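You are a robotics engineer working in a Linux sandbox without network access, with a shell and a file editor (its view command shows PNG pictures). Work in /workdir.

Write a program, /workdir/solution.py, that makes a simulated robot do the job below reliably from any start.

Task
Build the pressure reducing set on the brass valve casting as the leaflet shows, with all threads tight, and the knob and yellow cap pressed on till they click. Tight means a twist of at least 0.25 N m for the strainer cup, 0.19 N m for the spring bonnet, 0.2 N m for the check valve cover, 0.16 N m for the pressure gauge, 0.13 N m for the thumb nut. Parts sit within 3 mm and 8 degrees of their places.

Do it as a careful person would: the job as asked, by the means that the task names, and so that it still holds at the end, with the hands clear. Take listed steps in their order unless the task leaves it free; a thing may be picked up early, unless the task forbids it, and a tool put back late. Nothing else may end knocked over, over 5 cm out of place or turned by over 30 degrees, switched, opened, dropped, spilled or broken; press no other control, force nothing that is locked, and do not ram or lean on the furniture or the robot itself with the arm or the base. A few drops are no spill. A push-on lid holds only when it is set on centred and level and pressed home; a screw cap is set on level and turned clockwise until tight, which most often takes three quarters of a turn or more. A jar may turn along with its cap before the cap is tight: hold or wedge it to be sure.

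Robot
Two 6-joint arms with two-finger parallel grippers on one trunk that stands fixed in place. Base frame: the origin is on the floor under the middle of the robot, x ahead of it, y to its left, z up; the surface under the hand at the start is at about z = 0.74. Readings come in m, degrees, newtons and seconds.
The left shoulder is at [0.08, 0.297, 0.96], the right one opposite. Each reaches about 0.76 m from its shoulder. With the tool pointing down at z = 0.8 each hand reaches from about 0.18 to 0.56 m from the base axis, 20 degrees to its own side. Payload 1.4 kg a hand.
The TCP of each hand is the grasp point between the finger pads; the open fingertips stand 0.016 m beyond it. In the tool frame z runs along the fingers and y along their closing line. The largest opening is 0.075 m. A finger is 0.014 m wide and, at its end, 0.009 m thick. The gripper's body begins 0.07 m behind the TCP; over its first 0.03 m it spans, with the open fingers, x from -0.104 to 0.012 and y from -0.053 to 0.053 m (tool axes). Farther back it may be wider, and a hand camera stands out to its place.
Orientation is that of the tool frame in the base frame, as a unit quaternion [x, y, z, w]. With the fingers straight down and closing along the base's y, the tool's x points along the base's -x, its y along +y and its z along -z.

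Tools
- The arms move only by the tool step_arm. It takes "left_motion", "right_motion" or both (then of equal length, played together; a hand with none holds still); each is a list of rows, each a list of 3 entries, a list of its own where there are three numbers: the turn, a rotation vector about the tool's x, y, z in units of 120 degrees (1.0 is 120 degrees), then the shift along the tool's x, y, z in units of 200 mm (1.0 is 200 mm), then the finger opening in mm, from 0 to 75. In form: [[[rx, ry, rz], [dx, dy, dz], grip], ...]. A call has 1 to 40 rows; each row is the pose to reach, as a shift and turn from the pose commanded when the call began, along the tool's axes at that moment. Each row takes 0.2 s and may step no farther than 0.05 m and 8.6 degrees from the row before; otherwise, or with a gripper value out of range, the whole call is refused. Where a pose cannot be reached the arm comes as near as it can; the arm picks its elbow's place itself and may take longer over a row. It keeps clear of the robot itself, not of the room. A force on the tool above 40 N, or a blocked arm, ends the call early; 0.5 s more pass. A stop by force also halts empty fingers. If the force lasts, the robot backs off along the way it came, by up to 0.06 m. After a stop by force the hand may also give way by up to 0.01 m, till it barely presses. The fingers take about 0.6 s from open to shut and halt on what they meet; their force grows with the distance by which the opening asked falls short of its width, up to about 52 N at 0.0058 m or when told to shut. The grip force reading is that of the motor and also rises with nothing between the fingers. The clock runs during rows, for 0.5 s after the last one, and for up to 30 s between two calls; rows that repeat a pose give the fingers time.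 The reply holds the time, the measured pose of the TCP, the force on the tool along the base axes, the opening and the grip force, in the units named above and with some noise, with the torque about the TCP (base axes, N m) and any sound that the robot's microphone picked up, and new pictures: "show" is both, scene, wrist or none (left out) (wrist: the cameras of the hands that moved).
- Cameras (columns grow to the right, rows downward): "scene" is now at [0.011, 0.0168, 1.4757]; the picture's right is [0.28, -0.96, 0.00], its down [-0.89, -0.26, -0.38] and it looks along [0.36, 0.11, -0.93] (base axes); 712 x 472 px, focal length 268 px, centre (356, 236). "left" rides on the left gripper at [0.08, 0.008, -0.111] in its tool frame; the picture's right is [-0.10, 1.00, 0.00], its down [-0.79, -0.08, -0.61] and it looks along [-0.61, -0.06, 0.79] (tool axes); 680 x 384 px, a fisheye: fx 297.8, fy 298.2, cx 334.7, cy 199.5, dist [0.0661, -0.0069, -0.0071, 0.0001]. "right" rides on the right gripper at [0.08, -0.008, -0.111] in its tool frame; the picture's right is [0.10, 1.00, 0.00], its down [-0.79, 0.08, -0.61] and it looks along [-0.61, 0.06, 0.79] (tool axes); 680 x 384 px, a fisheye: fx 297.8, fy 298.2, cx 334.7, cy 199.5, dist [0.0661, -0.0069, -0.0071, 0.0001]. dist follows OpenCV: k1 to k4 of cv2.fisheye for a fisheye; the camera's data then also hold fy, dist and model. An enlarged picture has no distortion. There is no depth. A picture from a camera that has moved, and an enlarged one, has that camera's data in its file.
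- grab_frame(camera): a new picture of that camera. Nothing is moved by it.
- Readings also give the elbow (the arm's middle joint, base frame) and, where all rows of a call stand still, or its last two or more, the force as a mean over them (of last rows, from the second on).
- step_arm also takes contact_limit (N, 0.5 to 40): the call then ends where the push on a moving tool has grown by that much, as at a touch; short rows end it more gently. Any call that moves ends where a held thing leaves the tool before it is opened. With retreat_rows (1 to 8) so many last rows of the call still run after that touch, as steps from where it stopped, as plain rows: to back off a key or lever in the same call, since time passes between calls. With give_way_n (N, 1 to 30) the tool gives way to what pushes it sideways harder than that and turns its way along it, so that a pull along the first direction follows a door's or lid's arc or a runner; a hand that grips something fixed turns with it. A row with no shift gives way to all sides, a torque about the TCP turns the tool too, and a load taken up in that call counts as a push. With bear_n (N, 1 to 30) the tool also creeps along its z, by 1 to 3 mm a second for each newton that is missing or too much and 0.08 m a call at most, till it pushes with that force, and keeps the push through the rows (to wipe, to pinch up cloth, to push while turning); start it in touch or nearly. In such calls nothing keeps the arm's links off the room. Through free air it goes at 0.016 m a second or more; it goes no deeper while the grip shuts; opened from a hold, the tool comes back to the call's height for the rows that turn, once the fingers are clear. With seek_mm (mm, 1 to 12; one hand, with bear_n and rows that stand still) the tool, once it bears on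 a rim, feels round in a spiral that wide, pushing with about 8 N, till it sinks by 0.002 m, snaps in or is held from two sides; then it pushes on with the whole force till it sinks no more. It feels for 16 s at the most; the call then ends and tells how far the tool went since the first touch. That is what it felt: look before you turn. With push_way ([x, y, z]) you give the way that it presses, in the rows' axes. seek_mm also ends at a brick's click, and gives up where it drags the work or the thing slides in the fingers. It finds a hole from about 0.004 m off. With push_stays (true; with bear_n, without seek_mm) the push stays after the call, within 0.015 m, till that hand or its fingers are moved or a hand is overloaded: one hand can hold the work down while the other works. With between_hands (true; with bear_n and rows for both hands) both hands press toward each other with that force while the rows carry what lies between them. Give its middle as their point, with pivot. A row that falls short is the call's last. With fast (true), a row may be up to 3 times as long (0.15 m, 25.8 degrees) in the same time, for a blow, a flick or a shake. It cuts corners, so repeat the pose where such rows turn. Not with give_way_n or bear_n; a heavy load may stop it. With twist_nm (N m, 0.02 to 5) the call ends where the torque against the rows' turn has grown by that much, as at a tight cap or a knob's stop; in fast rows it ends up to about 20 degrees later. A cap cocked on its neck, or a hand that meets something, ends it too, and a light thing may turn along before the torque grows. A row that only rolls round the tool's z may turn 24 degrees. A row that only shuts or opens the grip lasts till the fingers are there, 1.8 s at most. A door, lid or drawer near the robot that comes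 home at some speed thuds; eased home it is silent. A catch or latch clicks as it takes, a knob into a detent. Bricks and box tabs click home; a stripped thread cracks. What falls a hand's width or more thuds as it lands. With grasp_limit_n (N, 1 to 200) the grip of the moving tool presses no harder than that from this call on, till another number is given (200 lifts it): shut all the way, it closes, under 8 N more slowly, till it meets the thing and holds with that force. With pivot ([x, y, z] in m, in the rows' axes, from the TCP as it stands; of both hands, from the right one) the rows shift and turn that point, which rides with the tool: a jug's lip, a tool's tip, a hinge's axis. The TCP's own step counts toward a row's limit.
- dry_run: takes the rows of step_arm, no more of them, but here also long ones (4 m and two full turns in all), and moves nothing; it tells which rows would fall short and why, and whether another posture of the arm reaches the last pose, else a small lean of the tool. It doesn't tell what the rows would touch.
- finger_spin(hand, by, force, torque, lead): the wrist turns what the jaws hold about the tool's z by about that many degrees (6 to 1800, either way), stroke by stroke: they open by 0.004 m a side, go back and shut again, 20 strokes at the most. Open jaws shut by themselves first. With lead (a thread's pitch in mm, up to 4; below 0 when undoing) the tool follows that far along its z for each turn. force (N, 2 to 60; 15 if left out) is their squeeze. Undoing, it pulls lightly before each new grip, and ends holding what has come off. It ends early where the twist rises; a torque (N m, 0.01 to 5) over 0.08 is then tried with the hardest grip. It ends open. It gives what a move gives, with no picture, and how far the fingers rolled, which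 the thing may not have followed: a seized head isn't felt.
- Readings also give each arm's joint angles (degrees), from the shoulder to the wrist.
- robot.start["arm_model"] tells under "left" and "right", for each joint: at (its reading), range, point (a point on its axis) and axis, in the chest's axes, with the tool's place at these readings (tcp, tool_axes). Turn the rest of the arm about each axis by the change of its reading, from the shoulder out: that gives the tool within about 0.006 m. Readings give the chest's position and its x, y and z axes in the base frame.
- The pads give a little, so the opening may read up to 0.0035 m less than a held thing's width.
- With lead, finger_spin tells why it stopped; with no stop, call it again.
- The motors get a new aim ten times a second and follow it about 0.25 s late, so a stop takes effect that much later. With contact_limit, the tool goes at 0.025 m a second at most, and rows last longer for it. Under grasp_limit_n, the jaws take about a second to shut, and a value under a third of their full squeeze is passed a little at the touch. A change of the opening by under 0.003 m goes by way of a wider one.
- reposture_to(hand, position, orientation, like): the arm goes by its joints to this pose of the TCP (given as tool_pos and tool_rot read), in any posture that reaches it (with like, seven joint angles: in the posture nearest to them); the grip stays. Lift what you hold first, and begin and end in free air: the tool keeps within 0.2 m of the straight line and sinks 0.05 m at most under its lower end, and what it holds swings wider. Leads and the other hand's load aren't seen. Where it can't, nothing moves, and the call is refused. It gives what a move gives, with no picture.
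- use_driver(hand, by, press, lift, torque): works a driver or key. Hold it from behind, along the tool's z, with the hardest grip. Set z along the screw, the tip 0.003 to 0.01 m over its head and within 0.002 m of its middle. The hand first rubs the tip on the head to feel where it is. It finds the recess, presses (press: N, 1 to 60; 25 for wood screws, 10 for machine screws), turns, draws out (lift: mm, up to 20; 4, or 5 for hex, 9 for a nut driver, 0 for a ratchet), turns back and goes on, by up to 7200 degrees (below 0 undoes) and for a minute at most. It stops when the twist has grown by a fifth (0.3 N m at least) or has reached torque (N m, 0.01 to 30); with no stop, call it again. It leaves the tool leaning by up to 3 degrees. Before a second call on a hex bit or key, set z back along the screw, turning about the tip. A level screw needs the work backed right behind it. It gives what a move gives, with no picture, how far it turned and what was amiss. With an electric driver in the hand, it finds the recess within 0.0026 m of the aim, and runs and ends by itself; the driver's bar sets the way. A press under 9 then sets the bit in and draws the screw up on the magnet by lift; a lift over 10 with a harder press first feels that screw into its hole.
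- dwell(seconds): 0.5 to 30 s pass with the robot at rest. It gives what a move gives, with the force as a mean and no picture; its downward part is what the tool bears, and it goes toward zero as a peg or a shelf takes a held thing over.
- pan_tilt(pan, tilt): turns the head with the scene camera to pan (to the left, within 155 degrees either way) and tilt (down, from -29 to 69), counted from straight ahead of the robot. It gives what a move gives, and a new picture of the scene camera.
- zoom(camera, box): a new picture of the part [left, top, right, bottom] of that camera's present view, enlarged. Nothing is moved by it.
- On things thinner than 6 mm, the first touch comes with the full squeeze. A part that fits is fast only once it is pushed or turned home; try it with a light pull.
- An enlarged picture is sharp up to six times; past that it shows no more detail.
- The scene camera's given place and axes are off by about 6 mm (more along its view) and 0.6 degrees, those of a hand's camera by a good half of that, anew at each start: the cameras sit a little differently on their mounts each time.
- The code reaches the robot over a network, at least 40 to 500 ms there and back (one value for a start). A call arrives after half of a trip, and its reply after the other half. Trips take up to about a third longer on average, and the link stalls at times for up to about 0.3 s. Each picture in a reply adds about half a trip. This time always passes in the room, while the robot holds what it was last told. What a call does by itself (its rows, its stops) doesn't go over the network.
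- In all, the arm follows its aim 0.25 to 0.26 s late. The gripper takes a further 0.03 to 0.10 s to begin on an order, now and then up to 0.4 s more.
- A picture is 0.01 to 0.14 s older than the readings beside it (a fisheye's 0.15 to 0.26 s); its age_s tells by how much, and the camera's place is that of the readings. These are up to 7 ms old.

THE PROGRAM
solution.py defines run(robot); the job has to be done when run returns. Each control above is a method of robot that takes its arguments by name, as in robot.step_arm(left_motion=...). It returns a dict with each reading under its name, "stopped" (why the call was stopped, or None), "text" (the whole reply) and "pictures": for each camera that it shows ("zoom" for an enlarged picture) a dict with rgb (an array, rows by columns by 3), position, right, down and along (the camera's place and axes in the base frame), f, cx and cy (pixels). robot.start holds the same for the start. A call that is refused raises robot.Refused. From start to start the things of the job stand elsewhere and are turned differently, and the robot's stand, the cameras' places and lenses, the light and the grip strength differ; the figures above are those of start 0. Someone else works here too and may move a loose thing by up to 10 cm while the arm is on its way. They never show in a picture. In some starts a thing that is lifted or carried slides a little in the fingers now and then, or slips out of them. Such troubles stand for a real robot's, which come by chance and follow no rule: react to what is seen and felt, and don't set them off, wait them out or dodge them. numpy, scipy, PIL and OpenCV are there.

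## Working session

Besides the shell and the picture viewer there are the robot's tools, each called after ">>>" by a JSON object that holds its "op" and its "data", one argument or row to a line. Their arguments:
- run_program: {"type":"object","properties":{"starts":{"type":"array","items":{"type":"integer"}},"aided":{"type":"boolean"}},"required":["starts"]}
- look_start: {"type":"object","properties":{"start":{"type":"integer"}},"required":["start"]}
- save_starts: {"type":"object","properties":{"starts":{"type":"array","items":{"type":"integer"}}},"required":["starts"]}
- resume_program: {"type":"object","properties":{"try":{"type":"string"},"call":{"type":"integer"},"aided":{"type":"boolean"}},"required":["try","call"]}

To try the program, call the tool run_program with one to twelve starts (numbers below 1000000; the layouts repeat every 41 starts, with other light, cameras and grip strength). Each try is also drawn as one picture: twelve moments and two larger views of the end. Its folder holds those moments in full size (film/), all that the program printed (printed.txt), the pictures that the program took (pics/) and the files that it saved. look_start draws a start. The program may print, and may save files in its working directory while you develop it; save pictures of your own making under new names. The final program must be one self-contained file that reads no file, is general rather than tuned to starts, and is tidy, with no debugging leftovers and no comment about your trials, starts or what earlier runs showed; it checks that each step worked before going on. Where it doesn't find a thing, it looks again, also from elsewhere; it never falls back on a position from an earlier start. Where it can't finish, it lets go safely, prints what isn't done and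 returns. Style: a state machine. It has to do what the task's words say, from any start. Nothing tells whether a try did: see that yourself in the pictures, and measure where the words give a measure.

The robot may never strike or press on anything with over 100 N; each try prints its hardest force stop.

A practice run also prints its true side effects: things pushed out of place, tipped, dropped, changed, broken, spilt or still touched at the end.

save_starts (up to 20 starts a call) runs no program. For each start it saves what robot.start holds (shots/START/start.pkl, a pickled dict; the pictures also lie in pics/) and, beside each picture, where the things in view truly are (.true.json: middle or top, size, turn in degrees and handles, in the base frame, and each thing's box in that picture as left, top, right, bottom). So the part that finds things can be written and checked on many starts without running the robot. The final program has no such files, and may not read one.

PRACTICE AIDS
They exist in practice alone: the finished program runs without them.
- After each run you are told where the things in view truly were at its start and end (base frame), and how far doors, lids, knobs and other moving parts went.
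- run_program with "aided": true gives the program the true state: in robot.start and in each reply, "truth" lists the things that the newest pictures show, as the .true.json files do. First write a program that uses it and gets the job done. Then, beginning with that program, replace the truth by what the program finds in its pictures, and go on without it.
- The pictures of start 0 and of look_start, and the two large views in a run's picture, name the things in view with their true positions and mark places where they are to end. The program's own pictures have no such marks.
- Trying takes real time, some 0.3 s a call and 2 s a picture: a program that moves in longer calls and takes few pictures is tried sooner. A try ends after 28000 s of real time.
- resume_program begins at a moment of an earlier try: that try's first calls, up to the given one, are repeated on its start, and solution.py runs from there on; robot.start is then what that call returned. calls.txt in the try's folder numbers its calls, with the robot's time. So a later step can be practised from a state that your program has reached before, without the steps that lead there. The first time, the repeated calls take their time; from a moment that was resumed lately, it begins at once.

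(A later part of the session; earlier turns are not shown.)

```bash
cd /workdir; cat src/i_find.py; sed -n 1,60p src/a_geom.py
```

```text
# ---------------------------------------------------------------- telling things by colour and outline

MAT_MIDDLE, MAT_REACH = np.array([0.43, 0, TABLE_Z]), np.array([0.23, 0.5, 1])
DIRECTIONS, EDGE_WORTH, GLARE = 8, 4, 231
BARE_WOOD = np.float32([32, -14, 60])

# Each material's colours as (share, three mean hues, their spreads) in hundredths; wood's are relative to its grain.
PALETTE = {
    MAT: [(80, -1, 0, 3, 5, 5, 22), (20, 2, -2, -33, 5, 5, 23)],
    WOOD: [(60, 1, 0, 0, 3, 4, 10), (18, 8, -7, -22, 5, 6, 22), (20, 18, -18, -65, 8, 9, 33),
           (2, -7, 10, 8, 5, 6, 17)],
    BRASS: [(41, 38, -30, 14, 5, 6, 26), (18, 28, -4, 35, 9, 16, 36), (18, 44, -45, -1, 5, 8, 25),
            (14, 28, -35, -67, 15, 11, 33), (5, 32, -14, -140, 10, 12, 25), (5, 55, -67, -19, 7, 12, 33)],
    BLACK: [(58, 23, 15, -53, 5, 6, 45), (28, 24, 6, -101, 11, 6, 40), (15, 42, -10, -88, 9, 10, 51)],
    WHITE: [(65, 22, 16, 69, 5, 6, 26), (23, 24, 6, 28, 6, 6, 35), (12, 36, -6, 26, 5, 6, 27)],
    GREY: [(57, 20, 16, 30, 5, 6, 33), (43, 32, 0, 9, 6, 8, 27)],
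    STEEL: [(57, 22, 16, 64, 5, 6, 23), (28, 33, 3, -47, 7, 8, 56), (15, 44, -20, -8, 5, 7, 34)],
    BLUE: [(37, 1, 55, -47, 19, 17, 47), (32, -50, 80, -10, 16, 14, 21), (31, -40, 84, -77, 16, 10, 35)],
    GREEN: [(40, -67, -51, -61, 25, 11, 34), (37, -59, -34, 12, 13, 7, 26), (23, -87, -50, 8, 7, 6, 20)],
    YELLOW: [(49, 22, -36, 55, 5, 25, 19), (33, 50, -136, -32, 8, 30, 30), (18, 36, -109, 36, 6, 29, 27)],
    ORANGE: [(76, 60, -26, 32, 11, 6, 20), (24, 92, -47, -35, 13, 11, 29)],
    RED: [(61, 98, 8, 13, 20, 5, 19), (39, 126, -13, -36, 31, 12, 34)],
    CLEAR: [(64, 16, 17, 54, 5, 5, 26), (36, 18, 11, -4, 6, 5, 24)],
}


def mat_colour(view):
    pixels = np.stack(np.meshgrid(*[np.arange(0, n, 4) for n in view.size]), -1)
    mat = mat_mask(view.rgb)[::4, ::4] & np.all(np.abs(view.on_plane(pixels, TABLE_Z) - MAT_MIDDLE) < MAT_REACH, -1)
    if mat.sum() < 30:
        raise Trouble("the bench mat is not in view")
    return np.median(view.rgb[::4, ::4][mat], 0).astype(np.float32) + 6


def plan_view(wide, tiles, low, high, z, step):
    """Pictures from one camera joined into a view straight down, with a pixel to each step at height z.

    Its colours are given in units of the mat's colour; they are zero where nothing is seen.
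    """
    grid = plane_grid(low, np.rint((high - low)[:2] / step).astype(int), step, z)
    base = warp(wide.rgb.astype(np.float32) + 6, wide, grid)
    base[~shrink(base[..., 0] > 5.9, 3)] = 0
    total, weight = base.copy(), np.ones(grid.shape[:2], np.float32)
    for tile in tiles:
        corners = (tile.on_plane(tile.size * np.array([[0, 0], [0, 1], [1, 0], [1, 1]]), z) - low)[:, :2] / step
        part = tuple(slice(max(int(a), 0), max(int(b), 0)) for a, b in zip(corners.min(0), corners.max(0)))
        if min(weight[part].shape) < 20:
            continue
        feather = cv2.distanceTransform(np.pad(np.ones(tile.size[::-1] - 6, np.uint8), 3), cv2.DIST_L1, 3)
        smooth = blur(tile.rgb.astype(np.float32) + 6, 0.35 * step * tile.scale(grid[part].mean((0, 1))))
        image = warp(np.dstack([smooth, np.minimum(feather, 40)]), tile, grid[part])
        image, inside = image[..., :3], image[..., 3]
        own, other = image[inside > 0][::7], base[part][inside > 0][::7]
        sound = (np.maximum(own, other).max(-1) < GLARE) & (np.minimum(own, other).min(-1) > 30)
        if sound.sum() > 100:
            gain = np.median(other[sound] / own[sound], 0)
            trust = inside ** 2 * min(gain.mean(), 1.5) ** 4
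            total[part] += np.maximum(image * gain, base[part] * (image > GLARE)) * trust[..., None]
            weight[part] += trust
    cy, cx = (wide.p - low)[:2] / step
    return View(dict(rgb=total / weight[..., None] / mat_colour(wide), position=wide.p, right=[0, 1, 0],
                     down=[1, 0, 0], along=-UP, f=(wide.p[2] - z) / step, cx=cx, cy=cy))


def hues(rgb):
    """Redness, blueness and lightness, in hundredths of log scales."""
    return np.log(rgb + 1e-3) @ np.float32([[100, 0, 30], [-100, -100, 50], [0, 100, 20]])


def grain(hue, on_board, pace):
    """The hues of the bare board, which change across its grain and hardly along it."""
    if on_board.sum() < 100 * pace:
        return BARE_WOOD
    usual = np.clip(np.median(hue[on_board][::5], 0), BARE_WOOD - [16, 16, 45], BARE_WOOD + [16, 20, 60])
    relative = (np.clip(hue - usual, [-16, -20, -25], [16, 22, 35]) * on_board[..., None] * 3 + 128).astype(np.uint8)
    narrow = cv2.medianBlur(np.ascontiguousarray(relative[:, ::pace]), 9)
    return usual + (cv2.resize(narrow, hue.shape[1::-1]).astype(np.float32) - 128) / 3


def likelihood(hue, material):
    layers, total = np.moveaxis(hue, -1, 0).astype(np.float32, order="C"), 0
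    for share, *row in PALETTE[material]:
        distance = sum(np.square((layer - mean) / spread) for layer, mean, spread in zip(layers, row[:3], row[3:]))
        total = total + share * 630 / (row[3] * row[4] * row[5]) * np.exp(-0.5 * np.minimum(distance, 60))
    return total


@lru_cache(maxsize=None)
def aspect(shape, distance, polar, around):
    """What an eye sees of a shape: skin points with their colours and areas, and edges with their tangents."""
    solid = Solid(shape)
    eye = solid.middle + distance * (np.sin(polar) * heading(around) + np.cos(polar) * UP)
    spacing = np.clip(solid.size / 14, 1.2 * MM, 3 * MM)
    points, normals, colours = solid.skin(spacing)
    facing = np.sum(normals * unit(eye - points), 1)
    seen = facing > 0.15
    seen[seen] = ~solid.hides(points[seen], eye)
    rims, tangents = solid.edges(eye, spacing)
    worth = np.r_[facing[seen] * (spacing / MM) ** 2, np.full(len(rims), EDGE_WORTH * spacing / MM)]
    return np.r_[points[seen], rims], colours[seen], tangents, worth.astype(np.float32)


def seen_from(solid, eye):
    """The solid's aspect in the base frame."""
    sight = (eye - solid.middle) @ solid.R
    polar, around, turn = angle_between(sight, UP), azimuth(sight), solid.R
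    if isinstance(solid.shape, Lathe):
        polar, around, turn = round(polar / 0.1) * 0.1, 0, turn @ rot_z(around)
    else:
        polar, around = round(polar / 0.2) * 0.2, round(around / 0.3) * 0.3
    points, colours, tangents, worth = aspect(solid.shape, 0.75 if norm(sight) > 0.35 else 0.18, polar, around)
    return solid.p + points @ turn.T, colours, tangents @ turn.T, worth


def tipped(tilts):
    """Turns that tip a round part by these angles, in a coarse ring of directions."""
    return [rot(heading(around) * tilt) for tilt in tilts
            for around in np.linspace(0, 2 * np.pi, 1 + int(15 * abs(np.sin(tilt))), endpoint=False)]


@lru_cache(maxsize=None)
def rests(kind):
    """The ways in which a part can lie on level ground."""
    if not kind.round:
        return [rot_z(yaw * DEG) @ rot([roll * DEG, 0, 0]) for yaw in range(0, 360, 15) for roll in (0, 90, 180, 270)]
    outline = np.r_[kind.shape.starts, kind.shape.starts * [-1, 1]]
    hull = outline[cv2.convexHull(np.float32(outline / MM), returnPoints=False).ravel()]
    tilts = {round(abs(azimuth(side)), 3) for side in np.roll(hull, -1, 0) - hull if norm(side) > 6 * MM}
    return tipped(sorted(tilt for tilt in tilts if tilt < 1.6 or not kind.either_way))


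class Sighting:
    """How a solid fits a picture: its score, how well colours and edges agree, and how much of it is in view."""

    def __init__(self, solid, values, shown, worth, edge):
        self.solid, self.score, self.shown = solid, values @ worth, shown @ worth / worth.sum()
        self.colour, self.outline = (values[part] @ worth[part] / ((0.75 * shown[part] + 0.25) @ worth[part])
                                     for part in (~edge, edge))
        self.quality = np.clip(self.colour + 0.9, 0, 1.7) * np.clip(self.outline, 0, 0.7)


class Evidence:
    """For each pixel of a plan view, how much speaks for each material and for an edge in each direction.

    The mat's layer tells instead whether the pixel is seen and not yet explained, the wood's whether it is bare.
    """

    SCALE = 40

    def __init__(self, view, board):
        self.view, self.board = view, board
        self.per_mm = view.f[0] / (view.p[2] - BOARD_Z) * MM
        corner, following = view.on_plane([[0, 0], [0, 1]], TABLE_Z)
        self.ground = plane_grid(corner, view.size[::-1], following[0] - corner[0], TABLE_Z)
        nearer = (view.p[2] - BOARD_Z) / (view.p[2] - TABLE_Z)
        raised = in_strips(lambda ground: board.outside(view.p + (ground - view.p) * nearer), self.ground)
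        beyond = np.minimum(in_strips(board.outside, self.ground), raised)
        seen = shrink(np.pad(view.rgb[2:-2, 2:-2, 0] > 0, 2), 5)
        self.layers = np.zeros((*seen.shape, len(PALETTE) + DIRECTIONS), np.int8)
        self.weigh_colours(seen & (raised < -2 * MM), beyond)
        self.weigh_edges((np.abs(raised) < 1.5 * MM) | (np.abs(beyond) < 1.5 * MM))
        self.blank(~seen | (in_strips(board.in_work_area, self.ground) == 0))

    def weigh_colours(self, on_board, beyond):
        hue = hues(self.view.rgb)
        wood = hue - grain(hue, on_board, round(10 * self.per_mm))
        for first in range(0, len(hue), 64):
            rows = slice(first, first + 64)
            odds = [likelihood((wood if material == WOOD else hue)[rows], material) for material in PALETTE]
            odds[WOOD] = odds[MAT] * (beyond[rows] > -4 * MM) + odds[WOOD] * (beyond[rows] < 4 * MM)
            rest = odds[WOOD] + 0.1 * sum(odds[2:]) + 0.2
            odds[BRASS] = odds[BRASS] + 0.3 * odds[WHITE] + 0.6 * odds[WOOD] * on_board[rows]
            for k, own in enumerate(odds):
                self.layers[rows, :, k] = np.clip(np.log((own + 0.1) / rest), -1.5, 1.5) * self.SCALE
            self.layers[rows, :, WOOD] = np.where(odds[WOOD] > 0.5 * rest, 1, -1)
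        self.layers[..., MAT] = 1

    def weigh_edges(self, board_rim):
        image = blur(np.sqrt(90 * self.view.rgb), 0.5)
        image = np.dstack([cv2.Sobel(image, -1, *order, scale=1 / 8) for order in ((1, 0), (0, 1))])

        def slopes(strip):
            return np.stack([norm(strip[..., 3:] * np.float32(np.cos(a)) - strip[..., :3] * np.float32(np.sin(a)))
                             for a in np.arange(DIRECTIONS) * np.pi / DIRECTIONS])

        steepest = in_strips(lambda strip: slopes(strip).max(0), image) + 1e-3
        usual = steepest ** 3 * (blur(steepest, 1.8) + 0.07)
        for first in range(0, len(image), 64):
            rows = slice(first, first + 64)
            weights = np.clip(slopes(image[rows]) ** 4 / usual[rows] - 0.6, -0.5, np.where(board_rim[rows], 0.25, 1))
            self.layers[rows, :, len(PALETTE):] = np.moveaxis(weights, 0, -1) * self.SCALE

    def blank(self, mask):
        self.layers[mask] = 0

    def claim(self, solid):
        """Takes a solid's outline out of the evidence."""
        mask = np.zeros(self.layers.shape[:2], np.uint8)
        for piece in solid.pieces():
            if isinstance(piece.shape, Hull):
                rays = unit(piece.at(piece.shape.corners) - self.view.p)
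                rays[:, 2] = np.minimum(rays[:, 2], -0.1)
                outline = cv2.convexHull(np.rint(self.view.project(self.view.p + rays)).astype(np.int32))
                cv2.fillConvexPoly(mask, outline, 1)
            else:
                spots = np.rint(self.view.project(piece.skin(1.5 * MM)[0])).astype(int)
                spots = spots[self.view.shows(spots)]
                mask[spots[:, 1], spots[:, 0]] = 1
        self.blank(grow(mask, 2 * round(2 * self.per_mm) + 1))

    def marks(self, solid):
        """The pixel, layer and worth of each point at which a solid is tested."""
        points, colours, tangents, worth = seen_from(solid, self.view.p)
        pixels = self.view.project(points)
        along = self.view.project(points[len(colours):] + 1e-4 * tangents) - pixels[len(colours):]
        direction = np.rint(azimuth(along.T) / np.pi * DIRECTIONS).astype(int) % DIRECTIONS
        return np.rint(pixels).astype(int), np.r_[colours, len(PALETTE) + direction], worth

    def values(self, pixels, layers):
        pixels = np.clip(pixels, 0, self.view.size - 1)
        return self.layers[pixels[..., 1], pixels[..., 0], layers]

    def judge(self, solid):
        pixels, layers, worth = self.marks(solid)
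        return Sighting(solid, self.values(pixels, layers) / self.SCALE, self.values(pixels, MAT), worth,
                        layers >= len(PALETTE))

    def slide(self, solid, reach, step):
        """The best score of a solid as it slides over the picture by so many mm, and where its middle then shows."""
        pixels, layers, worth = self.marks(solid)
        offsets = np.arange(-int(reach / step), int(reach / step) + 1) * max(1, round(step * self.per_mm))
        shifts = np.stack(np.meshgrid(offsets, offsets), -1).reshape(-1, 2)
        strides = np.array([1, self.view.size[0]]) * self.layers.shape[2]
        cells = (shifts @ strides)[:, None] + (np.clip(pixels, 0, self.view.size - 1) @ strides + layers)
        scores = self.layers.take(cells, mode="clip") @ worth / self.SCALE
        return scores.max(), self.view.project(solid.middle) + shifts[scores.argmax()]

    def rested(self, shape, R, pixel):
        """The shape at rest on the bench, with its middle showing at this pixel."""
        middle = ball_of(shape)[0]
        points = (skin_of(shape, 3 * MM)[0] - middle) @ R.T
        low = points[:, 2].min()
        points = points[points[:, 2] < low + BOARD_Z - TABLE_Z]
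        heights = TABLE_Z - low + np.linspace(0, BOARD_Z - TABLE_Z, 15)
        middles = self.view.on_plane(pixel, heights[:, None])
        cloud = middles[:, None] + points
        sunk = np.max(np.minimum(BOARD_Z - cloud[..., 2], -self.board.outside(cloud)), 1)
        return Solid(shape, middles[np.argmax(sunk < np.where(heights < heights[-1], 1.5 * MM, 1))] - R @ middle, R)

    def climb(self, shape, R, pixel, free=False):
        """Shifts a shape and turns it, about the vertical or freely, to where it fits best."""
        score, pixel = self.slide(self.rested(shape, R, pixel), 3, 1)
        step = min(8 * DEG, 5 * MM / ball_of(shape)[1]) if free or not isinstance(shape, Lathe) or abs(R[2, 2]) < 0.99 else 0
        while step > 0.8 * MM / ball_of(shape)[1]:
            was = score
            for axis, sign in itertools.product(R.T[:2] if free else [UP], (-1, 1)):
                turned = rot(axis * sign * step) @ R
                other, where = self.slide(self.rested(shape, turned, pixel), 2, 1)
                if other > score:
                    score, pixel, R = other, where, turned
            step *= 0.9 if score > was else 0.5
        score, pixel = self.slide(self.rested(shape, R, pixel), 1, 0.5)
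        return self.judge(self.rested(shape, R, pixel))

    def sweep(self, shape, turns, pixel, reach, count):
        """The few best, and well distinct, among these turns of a shape, each with its pixel."""
        trials = [(*self.slide(self.rested(shape, R, pixel), reach, max(1.5, reach / 6)), R) for R in turns]
        axes, kept = np.s_[:, 2:] if isinstance(shape, Lathe) else np.s_[:], []
        for _, where, R in sorted(trials, key=lambda trial: -trial[0]):
            if len(kept) < count and all(np.abs(R - other)[axes].max() > 0.5 for other, _ in kept):
                kept.append((R, where))
        return kept

    def search(self, kind, pixel, reach):
        """The best fit of a part within so many mm of a pixel; it lies level unless it plainly leans on something."""
        shape = kind.shape
        starts = self.sweep(shape, rests(kind), pixel, reach, 3)
        if kind.round and all(R[2, 2] < 0.99 for R, _ in starts):
            starts += self.sweep(shape, [np.eye(3)], pixel, reach, 1)
        fits = [self.climb(shape, R, where) for R, where in starts]
        level = max(fits, key=lambda seen: seen.score + abs(seen.score) * 0.04 * (seen.solid.axis[2] > 0.99))
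        if not kind.round:
            return level
        pixel, poor = self.view.project(level.solid.middle), level.quality < 0.3 < level.colour
        propped = poor or abs(self.board.outside(level.solid.middle)) < kind.diameter / 2 + 8 * MM
        starts = [(level.solid.R, pixel)] + self.sweep(shape, tipped(np.radians([20, 40]) if propped else []), pixel,
                                                       reach if poor else 6, 1 + poor)
        leaning = max((self.climb(shape, R, where, True) for R, where in starts), key=lambda seen: seen.score)
        plain = leaning.score - level.score > abs(level.score) * (0.06 if propped else 0.25)
        return leaning if plain and angle_between(leaning.solid.axis, level.solid.axis) > 8 * DEG else level

    def either_end(self, kind, seen):
        """A sighting, and the part turned end for end if that fits nearly as well; each with its trust."""
        yield seen, 1.0
        if kind.round and not kind.either_way and seen.score > 0:
            other = self.climb(kind.shape, seen.solid.R @ rot([np.pi, 0, 0]), self.view.project(seen.solid.middle))
            if other.score > 0.85 * seen.score:
                yield other, 1 + 0.06 * other.solid.axis[2]

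    def proposals(self, kind, tried):
        """The places not yet tried that hold most of a part's colours."""
        shares = np.bincount(kind.colours, minlength=len(PALETTE)) / len(kind.colours)
        size = int(1.5 * ball_of(kind.shape)[1] / MM * self.per_mm / 2) | 1
        vote = 0
        for k in np.flatnonzero(shares > 0.1):
            layer = np.clip(self.layers[::2, ::2, k] / np.float32(self.SCALE) + 0.9, 0, 1.5) * self.layers[::2, ::2, MAT]
            vote = vote + np.minimum(cv2.blur(layer, (size, size)), 1.5 * shares[k])
        sharp = cv2.blur((self.layers[::2, ::2, len(PALETTE):].max(-1) > self.SCALE / 2).astype(np.float32), (size, size))
        vote = blur(vote * np.minimum(sharp / 0.1, 1), 1 + size / 8)
        peaks = (vote > 0.06) & (vote >= cv2.dilate(vote, np.ones((size, size), np.uint8)))
        for pixel in np.argwhere(peaks)[np.argsort(-vote[peaks])][:, ::-1] * 2.0:
            if all(norm(pixel - other) > size / 2 for other in tried):
                tried.append(pixel)
                yield pixel

    def find(self, kinds, least=0.22):
        """Finds those of the parts that are in view, the plainest first, and claims them."""
        found, entries, tried = {}, [], {kind: [] for kind in kinds}
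        for count, needed in zip((2, 1, 3, 3), np.maximum((0.55, 0.4, 0.3, 0), least)):
            for kind in kinds:
                reach = int(0.5 * ball_of(kind.shape)[1] / MM) + 2
                for pixel in itertools.islice(self.proposals(kind, tried[kind]), count * (kind.name not in found)):
                    entries.append((self.search(kind, pixel, reach), kind))
            while entries := [(self.judge(seen.solid), kind) for seen, kind in entries if kind.name not in found]:
                seen, kind = max(entries, key=lambda entry: entry[0].score * max(entry[0].quality - needed, 0) ** 0.5)
                if seen.quality <= needed:
                    break
                found[kind.name] = seen
                self.claim(seen.solid)
        return found

    def match(self, layer, boxes, degrees):
        """Fits a pattern of boxes to a layer; gives the share met, the pixel and the yaw."""
        vote = cv2.resize(np.sign(layer).astype(np.float32), None, fx=0.25, fy=0.25, interpolation=cv2.INTER_AREA)
        origin = self.view.on_plane([1.5, 1.5], TABLE_Z)
        step = self.view.on_plane([1.5, 5.5], TABLE_Z)[0] - origin[0]
        share, place, yaw = match_pattern(vote, origin, step, boxes, degrees)
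        return share, self.view.project(at_height(place, TABLE_Z)), yaw

    def find_leaflet(self):
        boxes = [([0, -0.21], [0.06, 0.21], -1), ([-0.02, -0.21], [0, 0.21], 2),
                 ([0, 0.24], [0.03, 0.27], 2), ([0, -0.27], [0.03, -0.24], 2)]
        share, pixel, yaw = self.match(self.layers[..., WOOD], boxes, np.arange(-18, 19, 1.5))
        return Solid(LEAFLET, self.view.on_plane(pixel, TABLE_Z), rot_z(yaw)) if share > 0.4 else None

    def find_casting(self, shape):
        _, pixel, yaw = self.match(self.layers[..., BRASS], [([-0.16, -0.018], [0.16, 0.018], 1)], range(0, 180, 3))
        fits = [self.follow(self.rested(shape, rot_z(turn), pixel), 24) for turn in (yaw, yaw + np.pi)]
        return max(fits, key=lambda seen: seen.score)

    def follow(self, solid, reach):
        """The best fit of a solid that may have slid by so many mm and turned a little."""
        return self.climb(solid.shape, solid.R, self.slide(solid, reach, 2)[1])

    def confirm(self, solid, reach=4):
        """The best fit of a solid close to where it is thought to be."""
        _, pixel = self.slide(solid, reach, 1)
        shift = self.view.on_plane(pixel, solid.middle[2]) - solid.middle
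        return self.judge(Solid(solid.shape, solid.p + shift, solid.R))
"""Builds the pressure reducing set on the brass valve casting."""
import heapq
import itertools
import re
from functools import cached_property, lru_cache, partial

import cv2
import numpy as np

cv2.setNumThreads(1)

MM = 0.001
DEG = np.pi / 180
UP = np.array([0.0, 0.0, 1.0])
TABLE_Z = 0.74
DOWN = np.diag([-1.0, 1.0, -1.0])


class Trouble(Exception):
    """A step did not work out; the state machine decides what comes next."""


# ---------------------------------------------------------------- geometry

def norm(v):
    return np.sqrt(np.sum(np.square(v), axis=-1))


def unit(v):
    v = np.asarray(v, float)
    return v / (norm(v)[..., None] + 1e-12)


def cross(a, b):
    a, b = np.asarray(a), np.asarray(b)
    return np.stack([a[..., 1] * b[..., 2] - a[..., 2] * b[..., 1],
                     a[..., 2] * b[..., 0] - a[..., 0] * b[..., 2],
                     a[..., 0] * b[..., 1] - a[..., 1] * b[..., 0]], -1)


def rot(vector):
    return cv2.Rodrigues(np.asarray(vector, float))[0]


def rotvec(R):
    axis = np.array([R[2, 1] - R[1, 2], R[0, 2] - R[2, 0], R[1, 0] - R[0, 1]]) / 2
    sine, cosine = norm(axis), (np.trace(R) - 1) / 2
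    if cosine < -0.99:
        return cv2.Rodrigues(R)[0].ravel()
    return axis * (np.arctan2(sine, cosine) / sine if sine > 1e-9 else 1.0)


def rot_z(angle):
    return rot(UP * angle)


def rot_between(a, b):
    """The smallest rotation that takes direction a to direction b."""
    axis = cross(a, b)
    if norm(axis) < 1e-9:
```

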